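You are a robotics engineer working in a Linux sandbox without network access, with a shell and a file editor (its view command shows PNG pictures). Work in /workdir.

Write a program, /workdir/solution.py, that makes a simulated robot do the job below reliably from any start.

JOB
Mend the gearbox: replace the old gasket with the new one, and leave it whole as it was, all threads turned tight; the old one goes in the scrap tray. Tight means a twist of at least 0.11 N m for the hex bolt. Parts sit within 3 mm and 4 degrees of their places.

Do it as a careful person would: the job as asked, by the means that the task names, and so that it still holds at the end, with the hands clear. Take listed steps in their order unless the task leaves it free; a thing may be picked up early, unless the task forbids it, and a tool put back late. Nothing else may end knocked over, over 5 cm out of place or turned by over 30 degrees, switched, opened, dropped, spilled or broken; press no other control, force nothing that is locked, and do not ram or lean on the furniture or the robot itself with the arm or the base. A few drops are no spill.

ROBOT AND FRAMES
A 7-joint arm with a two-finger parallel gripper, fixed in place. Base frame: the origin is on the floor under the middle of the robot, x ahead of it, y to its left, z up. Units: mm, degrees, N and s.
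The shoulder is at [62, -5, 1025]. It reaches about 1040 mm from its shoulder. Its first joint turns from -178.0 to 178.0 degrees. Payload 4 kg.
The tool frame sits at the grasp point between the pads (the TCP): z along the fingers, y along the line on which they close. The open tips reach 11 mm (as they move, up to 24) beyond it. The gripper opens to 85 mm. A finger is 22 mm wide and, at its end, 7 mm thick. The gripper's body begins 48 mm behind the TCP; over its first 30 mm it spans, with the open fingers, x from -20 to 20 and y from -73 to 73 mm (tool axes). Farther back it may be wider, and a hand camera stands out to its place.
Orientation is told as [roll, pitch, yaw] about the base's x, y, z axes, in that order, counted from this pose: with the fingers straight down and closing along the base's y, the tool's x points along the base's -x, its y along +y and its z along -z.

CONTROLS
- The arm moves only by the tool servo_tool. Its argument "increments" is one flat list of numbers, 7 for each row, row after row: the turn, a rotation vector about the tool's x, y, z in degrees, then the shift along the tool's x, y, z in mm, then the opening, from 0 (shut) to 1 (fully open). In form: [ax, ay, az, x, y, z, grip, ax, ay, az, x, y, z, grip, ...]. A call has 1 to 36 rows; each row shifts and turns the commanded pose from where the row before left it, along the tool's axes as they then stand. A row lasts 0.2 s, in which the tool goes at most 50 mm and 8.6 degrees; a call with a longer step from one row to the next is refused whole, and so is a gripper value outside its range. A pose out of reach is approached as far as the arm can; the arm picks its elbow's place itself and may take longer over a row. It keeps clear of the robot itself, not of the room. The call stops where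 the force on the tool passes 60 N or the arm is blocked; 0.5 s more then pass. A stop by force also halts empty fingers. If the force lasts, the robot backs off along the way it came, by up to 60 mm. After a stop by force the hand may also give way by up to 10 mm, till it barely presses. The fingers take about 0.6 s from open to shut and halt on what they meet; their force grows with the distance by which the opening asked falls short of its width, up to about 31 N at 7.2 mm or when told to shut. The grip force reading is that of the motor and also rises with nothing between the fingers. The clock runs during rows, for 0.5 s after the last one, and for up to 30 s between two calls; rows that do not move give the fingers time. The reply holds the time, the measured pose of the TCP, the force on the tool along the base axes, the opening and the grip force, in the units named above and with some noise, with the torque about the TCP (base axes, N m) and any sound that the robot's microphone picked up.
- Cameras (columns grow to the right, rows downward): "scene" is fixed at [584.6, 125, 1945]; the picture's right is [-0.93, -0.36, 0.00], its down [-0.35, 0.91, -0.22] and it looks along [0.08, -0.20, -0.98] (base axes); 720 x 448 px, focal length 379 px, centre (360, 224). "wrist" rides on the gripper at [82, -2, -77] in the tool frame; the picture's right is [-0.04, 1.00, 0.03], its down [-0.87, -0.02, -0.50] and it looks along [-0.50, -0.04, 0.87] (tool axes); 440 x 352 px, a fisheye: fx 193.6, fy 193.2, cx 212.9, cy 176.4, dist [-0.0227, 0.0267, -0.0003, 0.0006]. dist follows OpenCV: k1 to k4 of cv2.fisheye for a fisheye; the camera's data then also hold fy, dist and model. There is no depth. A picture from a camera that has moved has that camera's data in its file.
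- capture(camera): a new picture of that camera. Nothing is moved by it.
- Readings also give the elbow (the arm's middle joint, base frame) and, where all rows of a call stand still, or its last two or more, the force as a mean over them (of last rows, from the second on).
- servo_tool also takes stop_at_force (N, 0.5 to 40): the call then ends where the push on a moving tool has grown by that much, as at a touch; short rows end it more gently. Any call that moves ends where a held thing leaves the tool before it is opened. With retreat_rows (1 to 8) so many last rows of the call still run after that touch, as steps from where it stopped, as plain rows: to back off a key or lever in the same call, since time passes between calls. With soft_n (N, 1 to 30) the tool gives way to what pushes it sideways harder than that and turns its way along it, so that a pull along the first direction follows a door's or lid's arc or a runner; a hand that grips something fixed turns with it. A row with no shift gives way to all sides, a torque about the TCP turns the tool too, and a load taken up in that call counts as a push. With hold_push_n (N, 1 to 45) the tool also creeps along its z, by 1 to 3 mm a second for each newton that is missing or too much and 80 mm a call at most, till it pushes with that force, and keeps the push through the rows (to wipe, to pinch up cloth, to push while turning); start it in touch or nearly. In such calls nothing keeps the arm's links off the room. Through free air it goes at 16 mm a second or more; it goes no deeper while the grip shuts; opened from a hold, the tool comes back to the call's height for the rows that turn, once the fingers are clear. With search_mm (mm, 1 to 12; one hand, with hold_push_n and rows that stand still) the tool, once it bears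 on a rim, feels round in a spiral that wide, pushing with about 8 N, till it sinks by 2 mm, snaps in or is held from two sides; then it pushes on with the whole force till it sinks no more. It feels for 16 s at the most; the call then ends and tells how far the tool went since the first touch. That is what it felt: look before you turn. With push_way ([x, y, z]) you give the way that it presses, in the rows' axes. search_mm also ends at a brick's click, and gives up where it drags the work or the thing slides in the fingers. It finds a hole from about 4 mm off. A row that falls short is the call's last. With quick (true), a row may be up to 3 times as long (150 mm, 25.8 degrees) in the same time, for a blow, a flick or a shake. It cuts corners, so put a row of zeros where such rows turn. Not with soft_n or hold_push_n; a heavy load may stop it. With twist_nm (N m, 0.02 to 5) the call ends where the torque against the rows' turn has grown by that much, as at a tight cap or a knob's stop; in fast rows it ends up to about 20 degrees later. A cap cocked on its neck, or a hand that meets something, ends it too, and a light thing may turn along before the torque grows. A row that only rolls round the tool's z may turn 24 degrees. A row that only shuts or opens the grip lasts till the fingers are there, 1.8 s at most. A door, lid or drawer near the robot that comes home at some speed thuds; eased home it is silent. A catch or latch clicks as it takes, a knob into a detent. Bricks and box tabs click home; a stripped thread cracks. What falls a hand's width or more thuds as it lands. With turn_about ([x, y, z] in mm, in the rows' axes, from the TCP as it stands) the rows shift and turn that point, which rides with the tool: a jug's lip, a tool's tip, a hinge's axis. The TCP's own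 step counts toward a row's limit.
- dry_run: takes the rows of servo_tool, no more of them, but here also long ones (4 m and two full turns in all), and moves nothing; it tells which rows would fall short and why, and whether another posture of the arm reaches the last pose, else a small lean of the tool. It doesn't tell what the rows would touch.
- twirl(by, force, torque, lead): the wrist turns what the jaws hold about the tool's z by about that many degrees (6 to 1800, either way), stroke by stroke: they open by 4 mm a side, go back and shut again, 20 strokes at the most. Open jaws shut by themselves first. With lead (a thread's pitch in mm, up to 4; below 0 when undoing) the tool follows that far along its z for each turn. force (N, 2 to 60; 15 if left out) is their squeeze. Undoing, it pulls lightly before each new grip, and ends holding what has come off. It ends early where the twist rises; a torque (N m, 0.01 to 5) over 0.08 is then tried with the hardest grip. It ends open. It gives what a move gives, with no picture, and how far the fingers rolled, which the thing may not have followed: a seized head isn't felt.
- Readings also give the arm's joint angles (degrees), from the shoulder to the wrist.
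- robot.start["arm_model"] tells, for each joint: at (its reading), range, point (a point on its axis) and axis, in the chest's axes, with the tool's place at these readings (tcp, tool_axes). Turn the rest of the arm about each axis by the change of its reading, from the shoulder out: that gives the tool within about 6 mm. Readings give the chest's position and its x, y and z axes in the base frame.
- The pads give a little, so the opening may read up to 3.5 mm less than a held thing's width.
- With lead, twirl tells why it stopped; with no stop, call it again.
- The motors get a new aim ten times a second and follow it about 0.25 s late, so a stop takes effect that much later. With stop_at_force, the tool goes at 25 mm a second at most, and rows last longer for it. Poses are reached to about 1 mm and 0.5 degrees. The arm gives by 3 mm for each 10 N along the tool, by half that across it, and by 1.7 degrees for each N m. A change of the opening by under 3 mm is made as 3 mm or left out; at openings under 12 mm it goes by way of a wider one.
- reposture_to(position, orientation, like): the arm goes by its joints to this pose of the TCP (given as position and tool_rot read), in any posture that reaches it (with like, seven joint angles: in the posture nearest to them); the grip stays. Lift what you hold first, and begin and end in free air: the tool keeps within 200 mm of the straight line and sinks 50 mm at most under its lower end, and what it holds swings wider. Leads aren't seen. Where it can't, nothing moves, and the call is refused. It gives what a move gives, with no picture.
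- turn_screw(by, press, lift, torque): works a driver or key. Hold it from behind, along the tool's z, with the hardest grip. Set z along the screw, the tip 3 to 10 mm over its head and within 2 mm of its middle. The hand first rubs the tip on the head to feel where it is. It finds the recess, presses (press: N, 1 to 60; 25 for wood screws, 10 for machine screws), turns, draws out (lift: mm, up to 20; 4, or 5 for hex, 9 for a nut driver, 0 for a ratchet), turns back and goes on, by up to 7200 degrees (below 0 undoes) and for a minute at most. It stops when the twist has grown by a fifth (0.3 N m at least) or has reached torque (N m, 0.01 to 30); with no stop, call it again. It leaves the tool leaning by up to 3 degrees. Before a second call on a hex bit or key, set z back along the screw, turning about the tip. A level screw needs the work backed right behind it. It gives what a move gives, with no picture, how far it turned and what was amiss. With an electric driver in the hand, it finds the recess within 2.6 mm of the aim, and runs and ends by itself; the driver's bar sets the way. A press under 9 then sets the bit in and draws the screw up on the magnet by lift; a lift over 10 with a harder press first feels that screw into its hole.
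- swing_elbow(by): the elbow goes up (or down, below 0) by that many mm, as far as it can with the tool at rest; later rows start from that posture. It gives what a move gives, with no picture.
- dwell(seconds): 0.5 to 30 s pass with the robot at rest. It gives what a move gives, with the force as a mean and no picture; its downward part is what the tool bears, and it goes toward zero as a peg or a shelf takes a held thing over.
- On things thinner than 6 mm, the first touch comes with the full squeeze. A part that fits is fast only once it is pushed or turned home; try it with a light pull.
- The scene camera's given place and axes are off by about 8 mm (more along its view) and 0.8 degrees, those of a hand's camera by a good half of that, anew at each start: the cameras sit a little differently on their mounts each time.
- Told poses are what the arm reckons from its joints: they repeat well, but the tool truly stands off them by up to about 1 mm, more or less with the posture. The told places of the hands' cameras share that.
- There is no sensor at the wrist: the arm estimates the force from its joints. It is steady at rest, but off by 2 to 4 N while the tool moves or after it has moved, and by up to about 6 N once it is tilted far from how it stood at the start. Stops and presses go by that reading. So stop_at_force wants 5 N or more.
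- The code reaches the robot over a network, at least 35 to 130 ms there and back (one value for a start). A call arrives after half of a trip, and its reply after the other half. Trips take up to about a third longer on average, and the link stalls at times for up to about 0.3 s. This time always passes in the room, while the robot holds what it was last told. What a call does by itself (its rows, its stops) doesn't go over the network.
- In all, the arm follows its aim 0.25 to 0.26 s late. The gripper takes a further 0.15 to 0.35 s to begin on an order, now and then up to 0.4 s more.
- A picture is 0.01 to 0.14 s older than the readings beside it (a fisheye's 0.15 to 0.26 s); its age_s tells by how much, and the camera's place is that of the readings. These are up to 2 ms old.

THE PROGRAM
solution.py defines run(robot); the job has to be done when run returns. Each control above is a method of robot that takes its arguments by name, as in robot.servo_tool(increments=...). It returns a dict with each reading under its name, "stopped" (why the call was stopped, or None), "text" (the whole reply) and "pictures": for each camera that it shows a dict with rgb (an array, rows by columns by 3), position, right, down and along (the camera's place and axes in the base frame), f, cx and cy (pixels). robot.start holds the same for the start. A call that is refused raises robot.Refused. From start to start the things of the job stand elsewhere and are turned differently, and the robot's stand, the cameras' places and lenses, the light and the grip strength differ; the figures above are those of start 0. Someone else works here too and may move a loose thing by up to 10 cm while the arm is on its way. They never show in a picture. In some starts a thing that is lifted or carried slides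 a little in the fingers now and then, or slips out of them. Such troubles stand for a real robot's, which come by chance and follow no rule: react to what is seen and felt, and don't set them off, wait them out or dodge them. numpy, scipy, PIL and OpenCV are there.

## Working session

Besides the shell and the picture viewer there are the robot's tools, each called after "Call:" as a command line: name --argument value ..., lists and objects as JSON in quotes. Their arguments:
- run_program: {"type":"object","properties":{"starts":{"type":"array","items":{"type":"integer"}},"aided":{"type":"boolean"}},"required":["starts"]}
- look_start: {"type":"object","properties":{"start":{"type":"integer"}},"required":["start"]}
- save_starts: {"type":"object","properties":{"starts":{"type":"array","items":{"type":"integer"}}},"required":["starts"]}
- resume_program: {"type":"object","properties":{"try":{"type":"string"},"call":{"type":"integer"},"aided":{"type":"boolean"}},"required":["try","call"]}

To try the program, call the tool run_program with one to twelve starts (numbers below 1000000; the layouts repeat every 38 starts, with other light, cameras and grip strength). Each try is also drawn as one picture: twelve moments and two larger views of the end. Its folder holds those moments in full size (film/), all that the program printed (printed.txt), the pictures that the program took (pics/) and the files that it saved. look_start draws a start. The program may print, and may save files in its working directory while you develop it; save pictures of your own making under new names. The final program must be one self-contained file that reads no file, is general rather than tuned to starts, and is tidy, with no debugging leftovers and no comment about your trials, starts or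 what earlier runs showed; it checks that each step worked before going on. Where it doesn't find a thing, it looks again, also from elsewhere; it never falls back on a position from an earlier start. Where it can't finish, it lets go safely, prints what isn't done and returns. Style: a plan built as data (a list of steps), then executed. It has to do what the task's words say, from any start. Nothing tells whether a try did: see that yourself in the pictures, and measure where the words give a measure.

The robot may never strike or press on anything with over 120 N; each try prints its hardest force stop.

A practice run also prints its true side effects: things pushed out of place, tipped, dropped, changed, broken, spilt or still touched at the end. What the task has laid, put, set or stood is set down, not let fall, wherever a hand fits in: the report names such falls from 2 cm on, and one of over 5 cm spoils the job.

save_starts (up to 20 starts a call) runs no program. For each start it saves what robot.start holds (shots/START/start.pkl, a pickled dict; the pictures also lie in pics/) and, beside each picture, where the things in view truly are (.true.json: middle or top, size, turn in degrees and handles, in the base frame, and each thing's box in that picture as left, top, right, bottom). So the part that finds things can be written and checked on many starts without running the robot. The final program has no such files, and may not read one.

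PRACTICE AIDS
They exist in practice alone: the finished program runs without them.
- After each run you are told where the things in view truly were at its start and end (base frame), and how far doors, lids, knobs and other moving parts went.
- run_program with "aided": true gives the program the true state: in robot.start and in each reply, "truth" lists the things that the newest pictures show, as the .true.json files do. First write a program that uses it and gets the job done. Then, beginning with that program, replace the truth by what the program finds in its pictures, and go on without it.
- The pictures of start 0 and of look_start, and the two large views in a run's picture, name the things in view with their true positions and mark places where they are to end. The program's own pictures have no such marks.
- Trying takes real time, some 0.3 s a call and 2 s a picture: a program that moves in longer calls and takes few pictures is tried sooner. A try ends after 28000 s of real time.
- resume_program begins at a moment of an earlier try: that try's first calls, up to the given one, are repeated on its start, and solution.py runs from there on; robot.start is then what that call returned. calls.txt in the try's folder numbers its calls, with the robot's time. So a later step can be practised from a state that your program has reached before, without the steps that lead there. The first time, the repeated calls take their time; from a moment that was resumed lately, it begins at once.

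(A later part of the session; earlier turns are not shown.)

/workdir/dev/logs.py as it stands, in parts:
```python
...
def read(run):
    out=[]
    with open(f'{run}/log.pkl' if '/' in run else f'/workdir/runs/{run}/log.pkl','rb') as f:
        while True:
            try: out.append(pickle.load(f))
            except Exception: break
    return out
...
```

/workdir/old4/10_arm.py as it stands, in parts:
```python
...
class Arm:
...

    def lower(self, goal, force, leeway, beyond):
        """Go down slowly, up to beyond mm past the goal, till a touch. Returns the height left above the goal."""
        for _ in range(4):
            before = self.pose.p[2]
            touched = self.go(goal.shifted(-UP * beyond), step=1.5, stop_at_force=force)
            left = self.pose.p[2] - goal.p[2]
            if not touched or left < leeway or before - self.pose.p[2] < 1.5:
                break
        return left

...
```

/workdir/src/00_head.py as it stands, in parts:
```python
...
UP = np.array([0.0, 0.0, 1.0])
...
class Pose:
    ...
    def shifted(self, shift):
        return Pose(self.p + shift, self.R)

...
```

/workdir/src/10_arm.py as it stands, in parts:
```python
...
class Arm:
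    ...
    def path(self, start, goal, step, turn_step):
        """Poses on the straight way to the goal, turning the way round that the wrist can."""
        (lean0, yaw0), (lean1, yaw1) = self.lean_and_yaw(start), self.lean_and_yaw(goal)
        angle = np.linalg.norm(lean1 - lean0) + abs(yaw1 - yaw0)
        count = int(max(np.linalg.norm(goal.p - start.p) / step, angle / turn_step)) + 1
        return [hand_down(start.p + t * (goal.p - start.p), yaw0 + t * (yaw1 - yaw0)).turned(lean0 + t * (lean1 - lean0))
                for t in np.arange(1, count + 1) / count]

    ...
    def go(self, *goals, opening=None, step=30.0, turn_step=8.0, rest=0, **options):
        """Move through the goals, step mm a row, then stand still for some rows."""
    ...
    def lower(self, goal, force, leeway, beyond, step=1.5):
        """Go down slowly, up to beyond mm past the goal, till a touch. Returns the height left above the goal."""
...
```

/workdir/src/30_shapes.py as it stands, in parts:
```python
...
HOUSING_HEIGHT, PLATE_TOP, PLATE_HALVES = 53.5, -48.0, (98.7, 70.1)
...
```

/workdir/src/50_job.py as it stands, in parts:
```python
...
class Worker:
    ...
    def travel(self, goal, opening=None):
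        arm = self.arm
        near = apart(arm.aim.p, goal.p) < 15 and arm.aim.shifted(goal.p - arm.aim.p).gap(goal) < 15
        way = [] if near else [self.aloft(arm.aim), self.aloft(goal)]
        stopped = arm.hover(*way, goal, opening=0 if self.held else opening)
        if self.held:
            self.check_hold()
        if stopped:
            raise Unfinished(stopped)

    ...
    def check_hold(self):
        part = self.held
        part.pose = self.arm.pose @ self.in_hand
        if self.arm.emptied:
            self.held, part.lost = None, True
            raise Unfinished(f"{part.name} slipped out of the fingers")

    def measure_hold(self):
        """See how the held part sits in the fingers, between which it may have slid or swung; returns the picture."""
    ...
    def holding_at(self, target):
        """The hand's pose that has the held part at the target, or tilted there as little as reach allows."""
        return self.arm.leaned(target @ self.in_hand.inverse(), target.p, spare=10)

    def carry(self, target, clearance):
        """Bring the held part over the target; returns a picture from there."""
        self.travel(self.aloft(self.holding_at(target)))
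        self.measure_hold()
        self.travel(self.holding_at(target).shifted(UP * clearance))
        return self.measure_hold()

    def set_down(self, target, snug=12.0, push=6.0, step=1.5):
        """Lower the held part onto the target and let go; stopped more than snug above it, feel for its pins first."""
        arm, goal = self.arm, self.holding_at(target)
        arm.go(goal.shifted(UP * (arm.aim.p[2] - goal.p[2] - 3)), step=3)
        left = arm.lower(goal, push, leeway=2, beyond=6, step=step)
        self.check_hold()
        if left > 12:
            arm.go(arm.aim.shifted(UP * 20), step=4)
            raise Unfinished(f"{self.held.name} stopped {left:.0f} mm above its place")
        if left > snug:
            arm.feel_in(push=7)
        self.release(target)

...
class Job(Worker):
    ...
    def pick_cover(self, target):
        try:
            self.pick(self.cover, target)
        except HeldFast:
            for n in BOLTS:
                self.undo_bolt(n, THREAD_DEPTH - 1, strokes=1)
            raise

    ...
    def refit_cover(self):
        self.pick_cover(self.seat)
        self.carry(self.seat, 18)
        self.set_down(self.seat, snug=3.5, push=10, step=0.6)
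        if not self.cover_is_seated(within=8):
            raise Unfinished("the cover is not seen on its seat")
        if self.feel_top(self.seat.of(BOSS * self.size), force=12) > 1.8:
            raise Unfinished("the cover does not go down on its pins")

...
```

```bash
cd /workdir && cat solution.py | tail -60; cat dev/mk.sh; cat tmp/mkv.sh; cat tmp/t31.py
```

```text
        self.send([[0] * 6 + [opening]] * (1 + rest))
        return self.width

    def lower(self, goal, force, leeway, beyond, step=1.5):
        """Go down slowly, up to beyond mm past the goal, till a touch. Returns the height left above the goal."""
        for _ in range(4):
            before = self.pose.p[2]
            touched = self.go(goal.shifted(-UP * beyond), step=step, stop_at_force=force)
            left = self.pose.p[2] - goal.p[2]
            if not touched or left < leeway or before - self.pose.p[2] < 1.5:
                break
        return left

    def feel_in(self, push):
        """Feel round for the pins with the held part."""
        down = self.aim.R.T @ -UP
        self.send([[0] * 6 + [self.opening]] * 10, hold_push_n=push, search_mm=3, push_way=down.tolist())
        self.take_over(self.reading)

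    def spin(self, way, opening):
        """One stroke: shut, roll by STROKE while following the thread (way 1 is clockwise), open and roll back."""
        turning = [[0, 0, way * STROKE / 15, 0, 0, way * sink, 0] for sink in (0.1, 0.1, 0.0) * 5]
        back = [[0, 0, -way * STROKE / 15, 0, 0, 0, opening]] * 15
        stopped = self.send([[0] * 7] + turning)
        empty = "the fingers found no head" if self.width < 4 else None
        return stopped or self.send([[0] * 6 + [opening]] + back) or empty

    def tug(self, opening):
        """Draw a bolt off the end of its thread, so little that it does not catch again. Returns the pull that it bore."""
        start = self.aim
        raised = start.shifted(UP * 2.5)
        self.jaws(0)
        self.go(raised, raised, raised.turned(UP * 60), rest=6)
        pulling = self.reading["contact_force"][2]
        self.jaws(opening, rest=6)
        pull = self.reading["contact_force"][2] - pulling
        self.go(start)
        return pull

    def twirl(self, **arguments):
        self.take_over(self.robot.twirl(**arguments))
        return self.reading["stopped"] or ""

    def take_over(self, reading):
        self.reading = reading
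        self.aim, self.settled_readings = self.pose, 1

    def reposture(self, pose, joints):
        angles = Rotation.from_matrix(pose.R @ FINGERS_DOWN).as_euler("xyz", degrees=True)
        self.take_over(self.robot.reposture_to(position=pose.p.tolist(), orientation=angles.tolist(), like=joints))


def run(robot):
    robot.start['arm_model']=dict(point=[[62,-5,0],[62,-5,0],[0,0,0],[62,-5,420.9],[0,0,0],[62,-5,735.3]],tcp=[62,-5,735.3+309.5])
    arm=Arm(robot); arm.opening=0; top=arm.aim
    def show(cam='wrist'):
        tr=robot.capture(camera=cam)['truth']; r=arm.reading
        print(r['position'],r.get('heard',''),*['%s(%d %d %d y%d t%d)'%(t['name'][0],*t['centre'],t['yaw'],t['tilt']) for t in tr if t['name'] in('side cover','hex bolt','new gasket')])
    w=np.array([0,-1.,0]); t=top.shifted(-UP*8.4); arm.go(top.shifted(6*w),t.shifted(6*w),step=1.5); arm.go(t.shifted(3.5*w),step=0.5); show(); arm.go(t.shifted(-1.5*w),t,step=0.5); show()
    arm.go(top.shifted(-UP*14),step=1); arm.jaws(68); arm.go(top.shifted([0,40,60])); show()
#!/bin/bash
# mk.sh [experiment.py]: build solution.py with the logger
cd /workdir; cat src/*.py "$@" dev/logger.py > solution.py; python3 -c "import solution"
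#!/bin/bash
# mkv.sh 'python statements using arm, top'
cd /workdir; cat src/00_head.py src/10_arm.py > solution.py; cat >> solution.py <<F
def run(robot):
    robot.start['arm_model']=dict(point=[[62,-5,0],[62,-5,0],[0,0,0],[62,-5,420.9],[0,0,0],[62,-5,735.3]],tcp=[62,-5,735.3+309.5])
    arm=Arm(robot); arm.opening=0; top=arm.aim
    def show(cam='wrist'):
        tr=robot.capture(camera=cam)['truth']; r=arm.reading
        print(r['position'],r.get('heard',''),*['%s(%d %d %d y%d t%d)'%(t['name'][0],*t['centre'],t['yaw'],t['tilt']) for t in tr if t['name'] in('side cover','hex bolt','new gasket')])
    $1
    arm.go(top.shifted(-UP*14),step=1); arm.jaws(68); arm.go(top.shifted([0,40,60])); show()
F
exec(open('/workdir/dev/env.py').read())
import os
for d in sorted(glob.glob('/workdir/runs/%s_*'%sys.argv[1])):
    if not os.path.exists(d+'/log.pkl'): continue
    last=None; mark=''; low=None; res=None
    for n,kw,r in read(d):
        if n=='mark': mark=r; continue
        if n in('note','start'): continue
        if n=='servo_tool' and kw.get('stop_at_force') and 30<r['width']<50 and kw['increments'][5]>0.3 and ('cycle' in mark or 'cover back' in mark): low=r
        if n=='capture' and 'truth' in r:
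            tr=r['truth']
            if low and last and tget(tr,'side cover'):
                c=tget(tr,'side cover')[0]; c0=tget(last,'side cover')[0]; out=[]; zs=[]
                for b in tget(tr,'hex bolt'):
                    a=[x for x in tget(last,'hex bolt') if apart(x['centre'],b['centre'])<8]
                    if b['tilt']>20: out.append('OUT')
                    elif a: out.append(int(wrap(b['yaw']-a[0]['yaw']))); zs.append(b['centre'][2]-c['centre'][2]-a[0]['centre'][2]+c0['centre'][2])
                print(d[14:].replace('_start','/'),'d%.0f'%np.median(zs),'off%.0f'%apart(c['centre'],c0['centre']),'t%d'%c0['tilt'],*out,end=' | '); break
            low=None; last=tr
```

```bash
cd /workdir && cat src/30_shapes.py src/40_parts.py
```

```text
# ---------------------------------------------------------------- the parts' shapes
# Gearbox, cover and gaskets share one frame: on the gasket's upper face, x toward the small end, the tab toward -y.
# All lengths are multiplied by the size that is measured.

BOLT_HOLES = np.array([[-56.76, 41.16, 0], [58.1, -36.22, 0], [58.1, 36.22, 0], [-56.76, -41.16, 0]])  # crosswise
PIN_HOLES = np.array([[-19.63, 47.27, 0], [75.13, 0, 0]])
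BAND_WIDTH, GASKET_THICKNESS, TAB_WIDTH, TAB_END = 7.9, 1.5, 22.8, np.array([-9.7, -72.9, 0])
HOUSING_HEIGHT, PLATE_TOP, PLATE_HALVES = 53.5, -48.0, (98.7, 70.1)
COVER_HEIGHT, BOSS, BOSS_WIDTH, SEAL_RADIUS = 21.5, np.array([1.2, 0, 40.3]), 40.0, 8.3
HEAD_WIDTH, HEAD_TOP, BOLT_TIP, THREAD_DEPTH, PITCH = 13.0, 32.4, -9.6, 7.0, 1.25  # heights of a tight bolt
LYING_BOLT = Pose(UP * 3.0, turn([0, 80.5, 0]))  # its tip and axis (z), when it lies on the bench along x


def egg_distance(points):
    """Signed distance to the egg-shaped wall of the gearbox."""
    x, y = points[..., 0], points[..., 1]
    big, small, slope = -24.53, 38.73, 0.1766
    core = np.clip(x - np.abs(y) * slope / np.sqrt(1 - slope ** 2), big, small)
    return np.hypot(x - core, y) - 48.68 + slope * (core - big)


def gasket_distance(points):
    """Signed distance to the gasket's edge: a band along that wall, with a tab and six eyes."""
    x, y, egg = points[..., 0], points[..., 1], egg_distance(points)
    across, along = np.abs(x + 9.68) - 4.5, np.abs(y + 51.45) - 14.55
    tab = np.hypot(np.maximum(across, 0), np.maximum(along, 0)) + np.minimum(np.maximum(across, along), 0) - 6.9
    to_hole = apart(points[..., None, :], np.r_[BOLT_HOLES, PIN_HOLES]).min(-1)
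    band = np.maximum(np.minimum(egg, tab), -egg - BAND_WIDTH)
    return np.maximum(np.minimum(band, to_hole - 9.2), 4.1 - to_hole)


def gasket_outline(size, colour):
    points = Sheet(np.zeros(3), 95, 1.5).points.reshape(-1, 3)
    points = points[np.abs(gasket_distance(points)) < 0.5]
    normals = unit(np.stack([gasket_distance(points + e) - gasket_distance(points - e) for e in 0.05 * np.eye(3)], -1))
    return Outline(colour, normals, size * (points - normals * gasket_distance(points)[:, None])[None])


def round_outline(size, feature, middles, rims):
    """Upright round things, with rims of the given heights and radii."""
    normals = np.tile(heading(np.arange(0, 360, 10)), (len(middles), 1))
    middles = np.repeat(middles, 36, axis=0)
    return Outline(feature, normals, size * np.array([middles + UP * z + radius * normals for z, radius in rims]))


def seal_outline(size):
    return round_outline(size, dark, [BOSS], [(0, SEAL_RADIUS)])


def heads_outline(size, holes=BOLT_HOLES, rise=0.0):
    return round_outline(size, brassy, holes + UP * rise / size, [(COVER_HEIGHT + 0.5, 7.9), (HEAD_TOP, 6.8)])


def cover_speckles(size, view, seat):
    """Those of the cover's flat top, where the boss does not hide it."""
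    view.hide(seat.of(round_outline(size, dark, [BOSS], [(0, 21), (COVER_HEIGHT - BOSS[2], 21)]).rims))
    points = Sheet(UP * COVER_HEIGHT, 80, 4).points
    return Speckles(view, seat, size * points[egg_distance(points) < -8])


def lying_bolt_outline(size):
    """Made of arcs round the bolt's axis, each facing one way."""
    sides = [(along, 3.0) for along in range(1, 29, 3)] + [(along, 7.0) for along in np.linspace(33.5, 41, 12)]
    ends = 4 * [(0, 2.5, 180, 180), (42, 6.5, 0, 180)]
    arcs = [(along, radius, way, 70) for along, radius in sides for way in (90, -90)] + ends
    rims = [[UP * along + radius * heading(way + t * half) for along, radius, way, half in arcs] for t in np.linspace(-1, 1, 13)]
    return Outline(brassy, heading([way for _, _, way, _ in arcs]), size * LYING_BOLT.of(rims))


def plate_outline(size):
    points, normals = [], []
    for quarter in range(4):
        normal, out, half = heading(90 * quarter), PLATE_HALVES[quarter % 2], PLATE_HALVES[1 - quarter % 2] - 15
        points += [at_height(BOSS, PLATE_TOP) + normal * out + np.cross(UP, normal) * along for along in np.linspace(-half, half, 40)]
        normals += [normal] * 40
    return Outline(blue, np.array(normals), size * np.array([points]))


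# ---------------------------------------------------------------- the loose parts

LEVEL, UPRIGHT, ANY_WAY = (0, 1, 5), (0, 1, 2, 5), range(6)  # the axes along which a fit may move a part
SEEN, SURE = 0.5, 0.7  # shares of its marks that a fit finds


def best_fit(fits):
    return max(fits, key=lambda fit: fit[1])


@dataclass(frozen=True)
class Grip:
    """Where the pads take a part, how far the tips reach past that point, and the hand's yaw in the part's frame."""
    point: np.ndarray
    depth: float
    yaw: float
    opening: float
    width: float
    play: float


class Part:
    """Something that is carried; pose is where it was last seen. Each of its looks is a list of outlines."""
    height = 0.0
    side_lean = 15.0  # how far the hand may lean toward one finger in taking it
    pull = 15.0  # how hard it is pulled if it sticks

    def __init__(self, name, size, pose):
        self.name, self.size, self.pose, self.lost = name, size, pose, False

    def fit(self, views, pose, free, firm):
        return best_fit(fit_body(views, look, pose, free, firm) for look in self.looks(pose))

    def sighted(self, views, guesses, free, firm=0.05, needed=SEEN):
        """Fit the part to the pictures from each guess and keep the best, if the needed share of its marks is found."""
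        fits = []
        for guess in guesses:
            fits.append(self.fit(views, guess, free, firm))
            if fits[-1][1] > SURE:
                break
        pose, share = best_fit(fits)
        if share > needed:
            self.pose, self.lost = pose, False
        return share > needed

    def guesses(self, views, middle, half, heights):
        """The likeliest level pose at each of the heights, within half mm of the middle."""
        places = [Pose.level(at_height(middle, z)) for z in heights]
        found = [search_outlines(views, look, Sheet(place.p, half, 2.5), range(0, 360, 4))
                 for place in places for look in self.looks(place)]
        return [pose for pose, _ in sorted(found, key=lambda hit: -hit[1])]


class Gasket(Part):
    def __init__(self, name, size, pose, *colours):
        super().__init__(name, size, pose)
        self.outlines = [gasket_outline(size, colour) for colour in colours]
        self.outline = self.outlines[0]

    def looks(self, pose):
        return [[outline] for outline in self.outlines]

    def tab_shows(self, views, pose):
        """How much of its colour there is at the place of the tab, in the picture that shows it best."""
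        points = pose.of(self.size * Sheet(TAB_END + [0, 6, 0], 3, 1).points)
        return max(np.median(view.sample(view.image(self.outline.feature) * view.valid, points)) for view in views)

    def grips(self, bench):
        """On the housing or on the bare bench, only the tab can be had."""
        def grip(point, depth, yaw, opening, width, play):
            point = self.size * np.array(point)
            return Grip(point, min(depth, self.pose.of(point)[2] - bench + 0.7), yaw, opening, width * self.size, play)

        tab = [grip(TAB_END + [0, 11, 0], 5.5, -90, 36, TAB_WIDTH, 3.5)]
        band = [grip([x, side * (41.05 - 0.1794 * x), 0], 4.0, yaw - side * 10.2, 18, BAND_WIDTH, 2.5)
                for x, side in ((15, 1), (18, -1), (28, 1), (3, 1), (30, -1)) for yaw in (0, 180)]
        return band + tab if 4 < self.pose.p[2] - bench < 35 else tab


class Cover(Part):
    """The cover with the undone bolts, which stay in its holes."""
    height, side_lean = HEAD_TOP, 0.0

    def __init__(self, name, size, seat, view):
        super().__init__(name, size, seat)
        self.seat, self.speckles = seat, cover_speckles(size, view, seat)

    def fit(self, views, pose, free, firm):
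        """By the speckles where they show; the seal and the loose bolts give a rough pose, never a sure one."""
        rough, share = super().fit(views, pose, free, firm)
        fine = best_fit(fit_body(views, [self.speckles], start, free) for start in (pose, rough))
        return fine if fine[1] > SEEN else (rough, min(share, SURE))

    def looks(self, pose):
        """The bolts hang by their heads, unless they stand on their threads or on the bench."""
        tip = BOLT_TIP * self.size
        support = tip + THREAD_DEPTH if apart(pose.p, self.seat.p) < 5 else -HOUSING_HEIGHT * self.size
        rise = np.clip(self.seat.p[2] + support - pose.p[2] - tip, 0, -tip)
        return [[seal_outline(self.size), heads_outline(self.size, rise=rise)]]

    def guesses(self, views, middle, half, heights):
        return [pose.turned(UP * angle, pose.of(BOSS * self.size))
                for pose in super().guesses(views, middle, half, heights) for angle in (0, 180)]

    def grips(self, bench):
        """Across the cover first: held so, it bears a push on the gasket's tab."""
        return [Grip(self.size * BOSS - 6 * UP, 8, yaw, 68, BOSS_WIDTH * self.size, 4) for yaw in (180, 0, -90, 90)]


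class StrayBolt(Part):
    """A bolt that has come out of the cover and lies on the bench."""

    def looks(self, pose):
        return [[lying_bolt_outline(self.size)]]

    def fit(self, views, pose, free, firm):
        """It lies level; wood has its colour too, so it counts only as far as the bench round it is bare."""
        pose, share = super().fit(views, pose, LEVEL, firm)
        around = pose.of([21, 0, 0] + heading(np.arange(0, 360, 15)) * [32, 16, 0])
        return pose, share * (1 - np.mean([view.sample(view.image(brassy), around) > 0.5 for view in views]))

    def guesses(self, views, middle, half, heights):
        return super().guesses(views, middle, half, [self.pose.p[2]])

    def grips(self, bench):
        """By the head, with the pads' edge just clear of its flange."""
        return [Grip(LYING_BOLT.of(UP * 35) * self.size + [11, 0, 0], 6.5, yaw, 27, HEAD_WIDTH * self.size, 4) for yaw in (180, 0)]

    def standing(self, tip, side):
        """Its pose when upright, with what lay uppermost facing the given bearing."""
        return Pose.level(tip, side + 180) @ Pose(LYING_BOLT.p * self.size, LYING_BOLT.R).inverse()
```

```bash
cd /workdir && cat src/20_view.py
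```

```text
# ---------------------------------------------------------------- pictures

class View:
    """One picture with its camera; colours are given relative to the bench's."""

    def __init__(self, picture, hand=None, mount=np.zeros(6), white=np.ones(3)):
        left, _, right = np.linalg.svd(np.array([picture[k] for k in ("right", "down", "along")], float).T)
        self.told = Pose(np.array(picture["position"], float), left @ right)
        self.hand = hand
        self.focal = np.array([picture["f"], picture.get("fy", picture["f"])])
        self.centre = np.array([picture["cx"], picture["cy"]])
        self.fisheye = picture["dist"] if picture.get("model") == "fisheye" else None
        self.raw = np.asarray(picture["rgb"], np.float32)
        self.valid = np.ones(self.raw.shape[:2], np.float32)
        self.correct(mount, white)

    def correct(self, mount, white):
        self.camera = self.told.nudged(mount)
        self.rgb = self.raw / np.float32(white / np.mean(white))
        self.images = {}

    def image(self, feature):
        if feature not in self.images:
            self.images[feature] = np.float32(feature(self))
        return self.images[feature]

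    def stretch(self, angle):
        return np.polyval([*self.fisheye[::-1], 1.0], angle ** 2)

    def pixels(self, points, camera=None):
        q = (camera or self.camera).inverse().of(points)
        if self.fisheye is None:
            return q[..., :2] / np.maximum(q[..., 2:], 1.0) * self.focal + self.centre
        radius = np.hypot(q[..., 0], q[..., 1]) + 1e-9
        angle = np.arctan2(radius, q[..., 2])
        return q[..., :2] * (angle * self.stretch(angle) / radius)[..., None] * self.focal + self.centre

    def rays(self, pixels):
        flat = (np.asarray(pixels, float) - self.centre) / self.focal
        radius = np.linalg.norm(flat, axis=-1, keepdims=True) + 1e-12
        angle = np.arctan(radius)
        if self.fisheye is not None:
            angles = np.linspace(0, 1.7, 1000)
            angle = np.interp(radius, angles * self.stretch(angles), angles)
        return np.concatenate([flat / radius * np.sin(angle), np.cos(angle)], -1) @ self.camera.R.T

    def on_level(self, pixels, z):
        rays = self.rays(pixels)
        return self.camera.p + rays * (z - self.camera.p[2]) / np.minimum(rays[..., 2:], -1e-3)

    def sample(self, image, points):
        """The image's values where the points show; 0 outside of it."""
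        pixels = np.float32(self.pixels(points))
        sheet = pixels.reshape(-1, pixels.shape[-2] if pixels.ndim > 1 else 1, 2)
        values = cv2.remap(np.float32(image), sheet[..., 0], sheet[..., 1], cv2.INTER_LINEAR)
        return values.reshape(pixels.shape[:-1] + image.shape[2:])

    def hide(self, corners):
        """Mark what a convex body with these corners covers as not seen."""
        outline = cv2.convexHull(np.int32(np.round(np.clip(self.pixels(corners), -2000, 2000))).reshape(-1, 2))
        cv2.fillConvexPoly(self.valid, outline, 0.0)

    def hide_gripper(self, opening):
        rows, columns = np.indices(self.valid.shape)
        self.valid[np.hypot(columns - self.centre[0], rows - self.centre[1]) > 1.1 * self.focal[0]] = 0
        half, tip = opening / 2, tip_reach(opening)
        for side in (-1, 1):
            for depth, inner, outer, back, front in ((12, half - 0.7, half + 9, tip - 38, tip + 1),
                                                     (14, half, half + 19, tip - 60, tip - 22),
                                                     (20, half, half + 36, -45, tip - 38),
                                                     (22, 0, 70, -65, -44)):
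                self.hide(self.hand.of([[x, side * y, z] for x in (-depth, 0, depth)
                                        for y in np.linspace(inner, outer, 3) for z in (back, front)]))

    def ratio(self, a, b):
        """Log ratio of two colour channels."""
        return np.log((self.rgb[..., a] + 6) / (self.rgb[..., b] + 6))


def ramp(values, low, high):
    return np.float32(np.clip((values - low) / (high - low), 0, 1))


def green(view):
    return (view.rgb[..., 1] - view.rgb[..., 0] - np.maximum(view.rgb[..., 2] - view.rgb[..., 1] - 10, 0)) / 60


def blue(view):
    return 2 * np.minimum(view.ratio(2, 0), 0.4 + 2 * view.ratio(2, 1))


def less_red(view):
    return 1.1 * view.ratio(1, 2) - 2 * view.ratio(0, 1)


def red(view):
    return np.minimum(view.ratio(0, 1), -less_red(view))


def rusty(view):
    return 2 * np.clip(view.ratio(0, 2), -0.1, 0.5) - 3 * np.maximum(view.ratio(0, 1) - 0.45, 0)


def brassy(view):
    return ramp(view.ratio(1, 2), 0.1, 0.55) * (1 - ramp(view.ratio(0, 1), 0.6, 0.9))


def dark(view):
    return -np.sqrt(view.rgb.mean(-1) / 25)


class Sheet:
    """A level square grid of points, onto which pictures are spread."""

    def __init__(self, middle, half, cell):
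        steps = np.arange(-int(half / cell), int(half / cell) + 1) * cell
        self.points = np.asarray(middle, float) + np.stack([*np.meshgrid(steps, steps), np.zeros((len(steps),) * 2)], -1)
        self.cell = cell

    def spread(self, views, feature):
        """The feature's mean over the views that see each point, and the number of those views."""
        seen = np.array([view.sample(view.valid, self.points) for view in views])
        values = np.array([view.sample(view.image(feature), self.points) for view in views])
        return np.float32((values * seen).sum(0) / np.maximum(seen.sum(0), 0.5)), seen.sum(0)

    def patches(self, mask, bridge=0.0):
        """The points of each connected patch of the mask, largest first; gaps up to bridge mm are closed."""
        size = 2 * int(bridge / self.cell / 2) + 1
        closed = cv2.morphologyEx(np.uint8(mask), cv2.MORPH_CLOSE, np.ones((size, size), np.uint8))
        labels, _ = ndimage.label(closed)
        found = [self.points[box][labels[box] == n + 1] for n, box in enumerate(ndimage.find_objects(labels))]
        return sorted(found, key=len, reverse=True)


def rectangle(points):
    """Pose (x along the long side) and size of the smallest rectangle round level points."""
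    middle, size, angle = cv2.minAreaRect(np.float32(points[:, :2]))
    return Pose.level([*middle, points[0, 2]], angle + 90 * (size[0] < size[1])), np.sort(size)[::-1]


@dataclass(frozen=True)
class Match:
    """Points of a body, the pixels at which they were found, and the way in the picture along which that holds."""
    view: View
    points: np.ndarray
    pixels: np.ndarray
    across: np.ndarray
    in_sight: int

    def misses(self, pose, grow=1.0, mount=None):
        camera = None if mount is None else self.view.told.nudged(mount)
        return ((self.view.pixels(pose.of(self.points * grow), camera) - self.pixels) * self.across).sum(1)


@dataclass(frozen=True)
class Outline:
    """An edge across which a feature falls off: level outward normals, and one or more rims of points."""
    feature: Callable
    normals: np.ndarray
    rims: np.ndarray

    def seen_from(self, eye):
        """For each normal, the point of the rim that stands out farthest."""
        out = ((self.rims - eye) * self.normals).sum(-1) / (eye[2] - self.rims[..., 2])
        return self.rims[out.argmax(0), np.arange(len(self.normals))]

    def match(self, view, pose, search):
        """Where the feature falls off most, within search mm along each normal."""
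        points, offsets = self.seen_from(pose.inverse().of(view.camera.p)), np.linspace(-1, 1, 31) * (search + 1.0)
        lines, spacing = pose.of(points[:, None] + self.normals[:, None] * offsets[:, None]), offsets[1] - offsets[0]
        in_sight = view.sample(view.valid, lines).min(1) > 0.9
        values = view.sample(view.image(self.feature), lines)
        fall = -ndimage.gaussian_filter1d(values, 0.5 / spacing, axis=1, order=1, mode="nearest") / spacing
        peak = (fall * np.exp(-0.5 * (offsets / search) ** 2))[:, 2:-2].argmax(1) + 2
        near = np.abs(offsets - offsets[peak, None]) < 1.3
        height = np.where(near, fall, 0).max(1)
        weight = np.where(near, np.maximum(fall - 0.5 * height[:, None], 0), 0) + 1e-9
        edges = view.pixels(pose.of(points + self.normals * ((weight @ offsets) / weight.sum(1))[:, None]))
        along = unit(view.pixels(pose.of(points + 0.1 * np.cross(UP, self.normals))) - view.pixels(pose.of(points)))
        found = in_sight & (height > 0.05)
        return Match(view, points[found], edges[found], along[found][:, ::-1] * [1, -1], in_sight.sum())


class Speckles:
    """The mottling of a level face, learnt from one picture as small patches that can each be found again."""
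    half, cell, count = 5.0, 0.5, 80

    def __init__(self, view, pose, middles):
        squares = pose.of([Sheet(middle, self.half, self.cell).points for middle in middles])
        seen = view.sample(view.valid, squares).min((1, 2)) > 0.9
        patches = view.sample(cv2.GaussianBlur(view.image(dark), (0, 0), 0.7), squares[seen])
        grain = [np.linalg.eigvalsh(np.cov(np.reshape(np.gradient(patch), (2, -1))))[0] for patch in patches]
        best = np.argsort(grain)[-self.count:]
        self.middles, self.patches = middles[seen][best], patches[best]

    def match(self, view, pose, search):
        """Where each patch shows, within search mm; it counts twice, once for each axis of the picture."""
        shifts, places, scores = Sheet(np.zeros(3), search, self.cell).points, [], []
        for middle, patch in zip(self.middles, self.patches):
            around = view.sample(view.image(dark), pose.of(Sheet(middle, self.half + search, self.cell).points))
            score = cv2.matchTemplate(around, patch, cv2.TM_CCOEFF_NORMED)
            weight = np.maximum(score - score.max() + 0.1, 0)
            places.append(middle + np.tensordot(weight, shifts, 2) / weight.sum())
            scores.append(score.max())
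        in_sight = view.sample(view.valid, pose.of(self.middles)) > 0.9
        found = np.flatnonzero(in_sight & (np.array(scores) > 0.7))
        twice = np.repeat(found, 2)
        axes = np.tile(np.eye(2), (len(found), 1))
        return Match(view, self.middles[twice], view.pixels(pose.of(places))[twice], axes, 2 * in_sight.sum())


def search_outlines(views, outlines, sheet, yaws):
    """The level pose on the sheet where a body's edges show best, and how well they do, from 0 to 1."""
    half = int(max(apart(outline.rims, np.zeros(3)).max() for outline in outlines) / sheet.cell) + 1
    falls = [falling_ways(views, outline.feature, sheet, outline.rims[..., 2].mean()) for outline in outlines]
    best = None, -1.0
    for yaw in yaws:
        spin, score = turn(UP * yaw).T, 0.0
        for outline, fall in zip(outlines, falls):
            columns, rows = np.int32(np.round(outline.rims.mean(0) @ spin / sheet.cell))[:, :2].T + half
            for image, part in zip(fall, (outline.normals @ spin).T):
                template = np.zeros((2 * half + 1,) * 2, np.float32)
                np.add.at(template, (rows, columns), part / len(part) / len(outlines))
                score = score + cv2.filter2D(image, -1, template, borderType=cv2.BORDER_CONSTANT)
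        if score.max() > best[1]:
            best = Pose.level(sheet.points.reshape(-1, 3)[score.argmax()], yaw), score.max()
    return best


def falling_ways(views, feature, sheet, height):
    """The x and y parts of the direction in which the feature falls off, at a height above the sheet."""
    falls, count = 0.0, 0.0
    for view in views:
        points = sheet.points + UP * height
        image = cv2.GaussianBlur(view.sample(view.image(feature), points), (0, 0), 1.5 / sheet.cell)
        seen = cv2.erode(view.sample(view.valid, points), np.ones((5, 5)))
        fall = -np.array(np.gradient(image, sheet.cell)[::-1])
        falls, count = falls + seen * fall / (np.linalg.norm(fall, axis=0) + 0.05), count + seen
    return np.float32(falls / np.maximum(count, 1.0))


def misses(matches, *placing):
    """Distances in pixels from the body's points to where they were found."""
    return np.concatenate([match.misses(*placing) for match in matches])


def fit_body(views, marks, pose, free, firm=0.05):
    """Fit a body's outlines or speckles to the pictures, moving it along its free axes; firm holds it to the pose given.

    Returns the pose and the share of the marks in sight that were found in their place.
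    """
    share = 0.0
    for search in (6, 3, 2, 1.5):
        matches = [mark.match(view, pose, search) for view, mark in product(views, marks)]
        if sum(len(match.points) for match in matches) < 12:
            return pose, 0.0
        fit = least_squares(lambda values: np.r_[misses(matches, pose.freed(free, values)), firm * values],
                            np.zeros(len(free)), loss="cauchy", f_scale=search / 3, max_nfev=30)
        pose = pose.freed(free, fit.x)
        share = np.sum(np.abs(misses(matches, pose)) < 1.0) / max(sum(match.in_sight for match in matches), 40)
    return pose, share
```

```bash
cd /workdir && cat dev/logger.py; cat runs/068*/printed.txt | head; cat runs/067*/printed.txt | head; cat runs/066*/printed.txt | head
```

```text
# ---- development wrapper
import pickle as _pk, time as _tm
class _Log:
    def __init__(s,robot):
        s._r=robot; s.start=dict(robot.start); s.Refused=robot.Refused; s.f=open('log.pkl','wb'); s.truth={}; s.n=0
        s.old=[]
        if '_REPLAY' in globals():
            with open('/workdir/runs/%s/log.pkl'%_REPLAY[0],'rb') as f:
                while len(s.old)<_REPLAY[1]:
                    e=_pk.load(f)
                    if e[0]=='start': s.start=e[2]
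                    elif e[0] not in('mark','note'): s.old.append(e)
        _pk.dump(('start',{},s.start),s.f); s._t(s.start)
    def _t(s,r):
        d={}
        for t in r.get('truth',[]): d.setdefault(t['name'],[]).append(t)
        s.truth.update(d)
    def __getattr__(s,name):
        fn=getattr(s._r,name)
        def call(**kw):
            if s.n<len(s.old):
                assert s.old[s.n][0]==name,(s.n,name,s.old[s.n][0]); _,kw,r=s.old[s.n]
            else: r=fn(**kw)
            s.n+=1; _pk.dump((name,kw,r),s.f); s.f.flush(); s._t(r); return r
        return call
    def mark(s,tag): _pk.dump(('mark',{},tag),s.f)
    def note(s,**kw): _pk.dump(('note',kw,{}),s.f); s.f.flush()
def _P(p): return None if p is None else (p.p.tolist(),p.R.tolist())
def _state(j):
    return dict(mount=list(map(float,j.mount)),white=list(map(float,j.white)),bench=None if j.bench is None else float(j.bench),size=float(j.size),seat=_P(j.seat),tray=_P(j.tray),aside=_P(j.aside),
                tray_size=None if j.tray_size is None else list(map(float,j.tray_size)),parts=[_P(p.pose) if p else None for p in (j.new_gasket,j.old_gasket,j.cover)],opening=float(j.arm.opening))
_run=run
def run(robot):
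    global PLAN
    L=_Log(robot)
    def step(i,title,fn):
        def f(job,*a):
            L.note(kind='step',i=i,title=title,state=_state(job),n=L.n); L.mark(title)
            try: return fn(job,*a)
            except Exception as e: L.note(kind='trouble',text=repr(e)); raise
        return f
    PLAN=[(t,step(i,t,fn),*a) for i,(t,fn,*a) in enumerate(PLAN)]
    if '_ONLY' in globals(): PLAN=[PLAN[i] for i in _ONLY]
    for cls in (Gasket,Cover,StrayBolt):
        def wrapfit(old):
            def fit(self,views,pose,free,*a,**k):
                q,sh=old(self,views,pose,free,*a,**k); L.note(kind='fit',name=self.name,size=float(self.size),guess=_P(pose),pose=_P(q),share=float(sh),views=len(views),free=len(list(free))); return q,sh
            return fit
        cls.fit=wrapfit(cls.fit)
    for cls,nm in ((Arm,'lower'),(Arm,'tug'),(Gasket,'tab_shows'),(Job,'tray_is_below'),(Worker,'feel_top'),(Job,'old_gasket_is_scrapped'),(Job,'tray_sighted')):
        def wrapl(old,nm):
            def f(self,*a,**k):
                r=old(self,*a,**k); L.note(kind=nm,left=float(r)); return r
            return f
        setattr(cls,nm,wrapl(getattr(cls,nm),nm))
    _run(L)
[634.3, -60.9, 913.2]  n(626 -64 855 y-87 t0) s(638 -67 884 y-87 t0) h(675 -119 877 y137 t6) h(599 -123 877 y-161 t6)
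[635.6, -57.6, 913.1]  n(626 -64 855 y-87 t0) s(639 -64 884 y-87 t1) h(675 -118 877 y136 t1) h(599 -121 877 y-175 t1)
[635.2, -17.0, 981.4]  n(626 -64 855 y-87 t0) s(639 -63 877 y-87 t0) h(676 4 874 y-103 t0) h(590 0 874 y-81 t0) h(676 -116 874 y138 t0) h(600 -120 874 y178 t0)
[635.0, -54.2, 913.2]  n(626 -64 855 y-87 t0) s(638 -60 884 y-87 t0) h(675 -113 877 y137 t6) h(600 -117 878 y-161 t5)
[634.6, -58.3, 911.9]  n(627 -64 855 y-87 t0) s(638 -64 882 y-87 t0) h(676 -116 874 y138 t0) h(600 -120 874 y-162 t0)
[634.4, -16.7, 981.5]  n(627 -64 855 y-87 t0) s(639 -64 877 y-87 t0) h(676 4 874 y-103 t0) h(590 0 874 y-83 t0) h(676 -116 874 y138 t0) h(600 -120 874 y-162 t0)
7 -2.3 [634.7, -51.7, 914.7]  n(626 -64 855 y-87 t0) s(638 -57 885 y-87 t0) h(675 -111 878 y137 t0) h(600 -114 878 y-161 t0)
8 -2.6 [634.9, -51.9, 913.7]  n(626 -64 855 y-87 t0) s(638 -57 884 y-87 t0) h(675 -111 878 y137 t0) h(600 -114 878 y-161 t0)
9 -2.5 [634.9, -51.6, 912.7]  n(626 -64 855 y-87 t0) s(638 -57 883 y-87 t0) h(675 -111 878 y137 t0) h(600 -114 878 y-161 t0)
10 -0.6 [634.9, -51.7, 912.5]  n(626 -64 855 y-87 t0) s(638 -57 883 y-87 t0) h(675 -111 878 y137 t0) h(600 -114 878 y-161 t0)
11 2.7 [634.8, -51.7, 912.4]  n(626 -64 855 y-87 t0) s(638 -57 883 y-87 t0) h(675 -111 878 y137 t0) h(600 -114 878 y-161 t0)
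12 4.5 [634.7, -51.6, 912.3]  n(626 -64 855 y-87 t0) s(638 -57 883 y-87 t0) h(675 -111 878 y137 t0) h(600 -114 878 y-161 t0)
[634.6, -57.4, 912.6]  n(626 -64 855 y-87 t0) s(638 -63 883 y-87 t1) h(676 -116 874 y137 t0) h(600 -120 877 y-162 t6)
[634.9, -17.3, 982.1]  n(626 -64 855 y-87 t0) s(639 -63 877 y-87 t0) h(676 4 874 y-42 t0) h(590 0 874 y-83 t0) h(676 -116 874 y137 t0) h(600 -120 874 y-171 t0)
```

```bash
cd /workdir && cat dev/env.py; cat > tmp/t40.py <<'F'
exec(open('/workdir/dev/env.py').read())
import os
for d in sorted(glob.glob('/workdir/runs/%s_*'%sys.argv[1])):
    if not os.path.exists(d+'/log.pkl'): continue
    mark=''; out=[]; last=None
    for n,kw,r in read(d):
        if n=='mark': mark=r; continue
        if n=='servo_tool': last=r
        if n=='note' and 'cover back' in mark and kw['kind']=='lower': out.append('%.1f(%.1fN)'%(kw['left'],last['contact_force'][2]))
        if n=='note' and kw['kind']=='step': size=kw['state']['size']
    print(d[14:],'%.3f'%size,*out)
F
python3 tmp/t40.py 058
```

```text
import sys,time,glob; sys.path.insert(0,'/workdir/dev')
from logs import *
for f in sorted(glob.glob('/workdir/src/*.py')): exec(open(f).read())
np.set_printoptions(precision=2,suppress=True,linewidth=170)
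def handof(rd): return Pose(np.array(rd['position']),Rotation.from_euler('xyz',rd['tool_rot'],degrees=True).as_matrix()@FINGERS_DOWN)
def mk(pic,rd,**k):
    v=View(pic,handof(rd),**k); v.hide_gripper(rd['width']); return v
def draw(v,pts,sc=2,img=None):
    im=np.uint8(np.clip(v.rgb if img is None else np.dstack([img]*3),0,255)*(0.6+0.4*v.valid[...,None])); im=cv2.resize(im,None,fx=sc,fy=sc,interpolation=cv2.INTER_CUBIC)
    for p in (v.pixels(pts)+.5)*sc-.5:
        if 0<=p[0]<im.shape[1]-1 and 0<=p[1]<im.shape[0]-1: im[int(round(p[1])),int(round(p[0]))]=(255,0,255)
    return im
def tget(tr,n): return [t for t in tr if t['name']==n]
058_start52 1.060 -0.2(1.1N) 0.9(-1.2N) -0.2(2.4N)
058_start56 1.003 -0.6(0.5N) -0.0(-2.0N) -0.4(1.1N)
058_start57 1.020 -0.2(1.2N) 0.8(-0.4N) 0.1(1.4N)
058_start58 1.007 -0.8(1.2N) 0.7(-0.2N) 0.1(1.8N)
058_start59 1.046 0.1(2.4N) -0.2(2.0N) 0.1(3.0N)
058_start60 1.071 -0.3(-1.1N) 0.4(-1.7N) 0.3(-3.5N) 0.1(0.4N)
058_start61 1.027 -0.2(0.5N) -0.3(-1.0N) -0.1(0.5N)
058_start62 1.053 -0.6(1.4N) 0.3(-0.8N) 0.0(11.7N)
058_start63 1.013 -0.0(1.5N) -0.2(0.3N) -0.2(2.0N)
058_start68 0.999 -0.5(0.4N) 0.1(1.0N) -0.1(1.5N)
058_start71 1.022 -0.3(1.5N) 0.8(-2.3N) 0.0(11.9N)
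058_start75 1.047 -0.8(1.0N) 0.1(-2.1N) 0.1(11.2N)
```

```bash
cd /workdir && mkdir -p old5 && cp src/*.py old5/ && python3 - <<'F'
import re
def sub(f,a,b):
    s=open(f).read(); assert s.count(a)==1,(f,a); open(f,'w').write(s.replace(a,b))
sub('src/10_arm.py','def lower(self, goal, force, leeway, beyond, step=1.5):','def lower(self, goal, force, leeway, beyond):')
sub('src/10_arm.py','step=step, stop_at_force=force)','step=1.5, stop_at_force=force)')
sub('src/30_shapes.py','HOUSING_HEIGHT, PLATE_TOP, PLATE_HALVES = 53.5, -48.0, (98.7, 70.1)','HOUSING_HEIGHT, PIN_TOP, PLATE_TOP, PLATE_HALVES = 53.5, 5.8, -48.0, (98.7, 70.1)')
J='src/50_job.py'
sub(J,'''        return self.measure_hold()

    def set_down(self, target, snug=12.0, push=6.0, step=1.5):''','''        view = self.measure_hold()
        self.arm.go(self.holding_at(target).shifted(UP * (clearance - 3)), step=3)
        return view

    def set_down(self, target, snug=12.0, push=6.0):''')
sub(J,'''        arm, goal = self.arm, self.holding_at(target)
        arm.go(goal.shifted(UP * (arm.aim.p[2] - goal.p[2] - 3)), step=3)
        left = arm.lower(goal, push, leeway=2, beyond=6, step=step)
''','''        arm = self.arm
        left = arm.lower(self.holding_at(target), push, leeway=2, beyond=6)
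''')
sub(J,'''        self.pick_cover(self.seat)
        self.carry(self.seat, 18)
        self.set_down(self.seat, snug=3.5, push=10, step=0.6)
''','''        """The bolts are stood beside their holes and slid in: if they meet their threads hanging, they jolt the cover."""
        arm, along = self.arm, self.seat.R[:, 0]
        beside = self.seat.shifted(UP * PIN_TOP * self.size - 6 * along)
        self.pick_cover(self.seat)
        self.carry(beside, 12)
        arm.lower(self.holding_at(beside), force=6, leeway=1, beyond=0)
        arm.go(arm.aim.shifted(7.5 * along), arm.aim.shifted(6 * along), step=0.5)
        self.check_hold()
        self.set_down(self.seat, snug=3.5, push=10)
''')
F
dev/mk.sh
```

```text
(no output)
```

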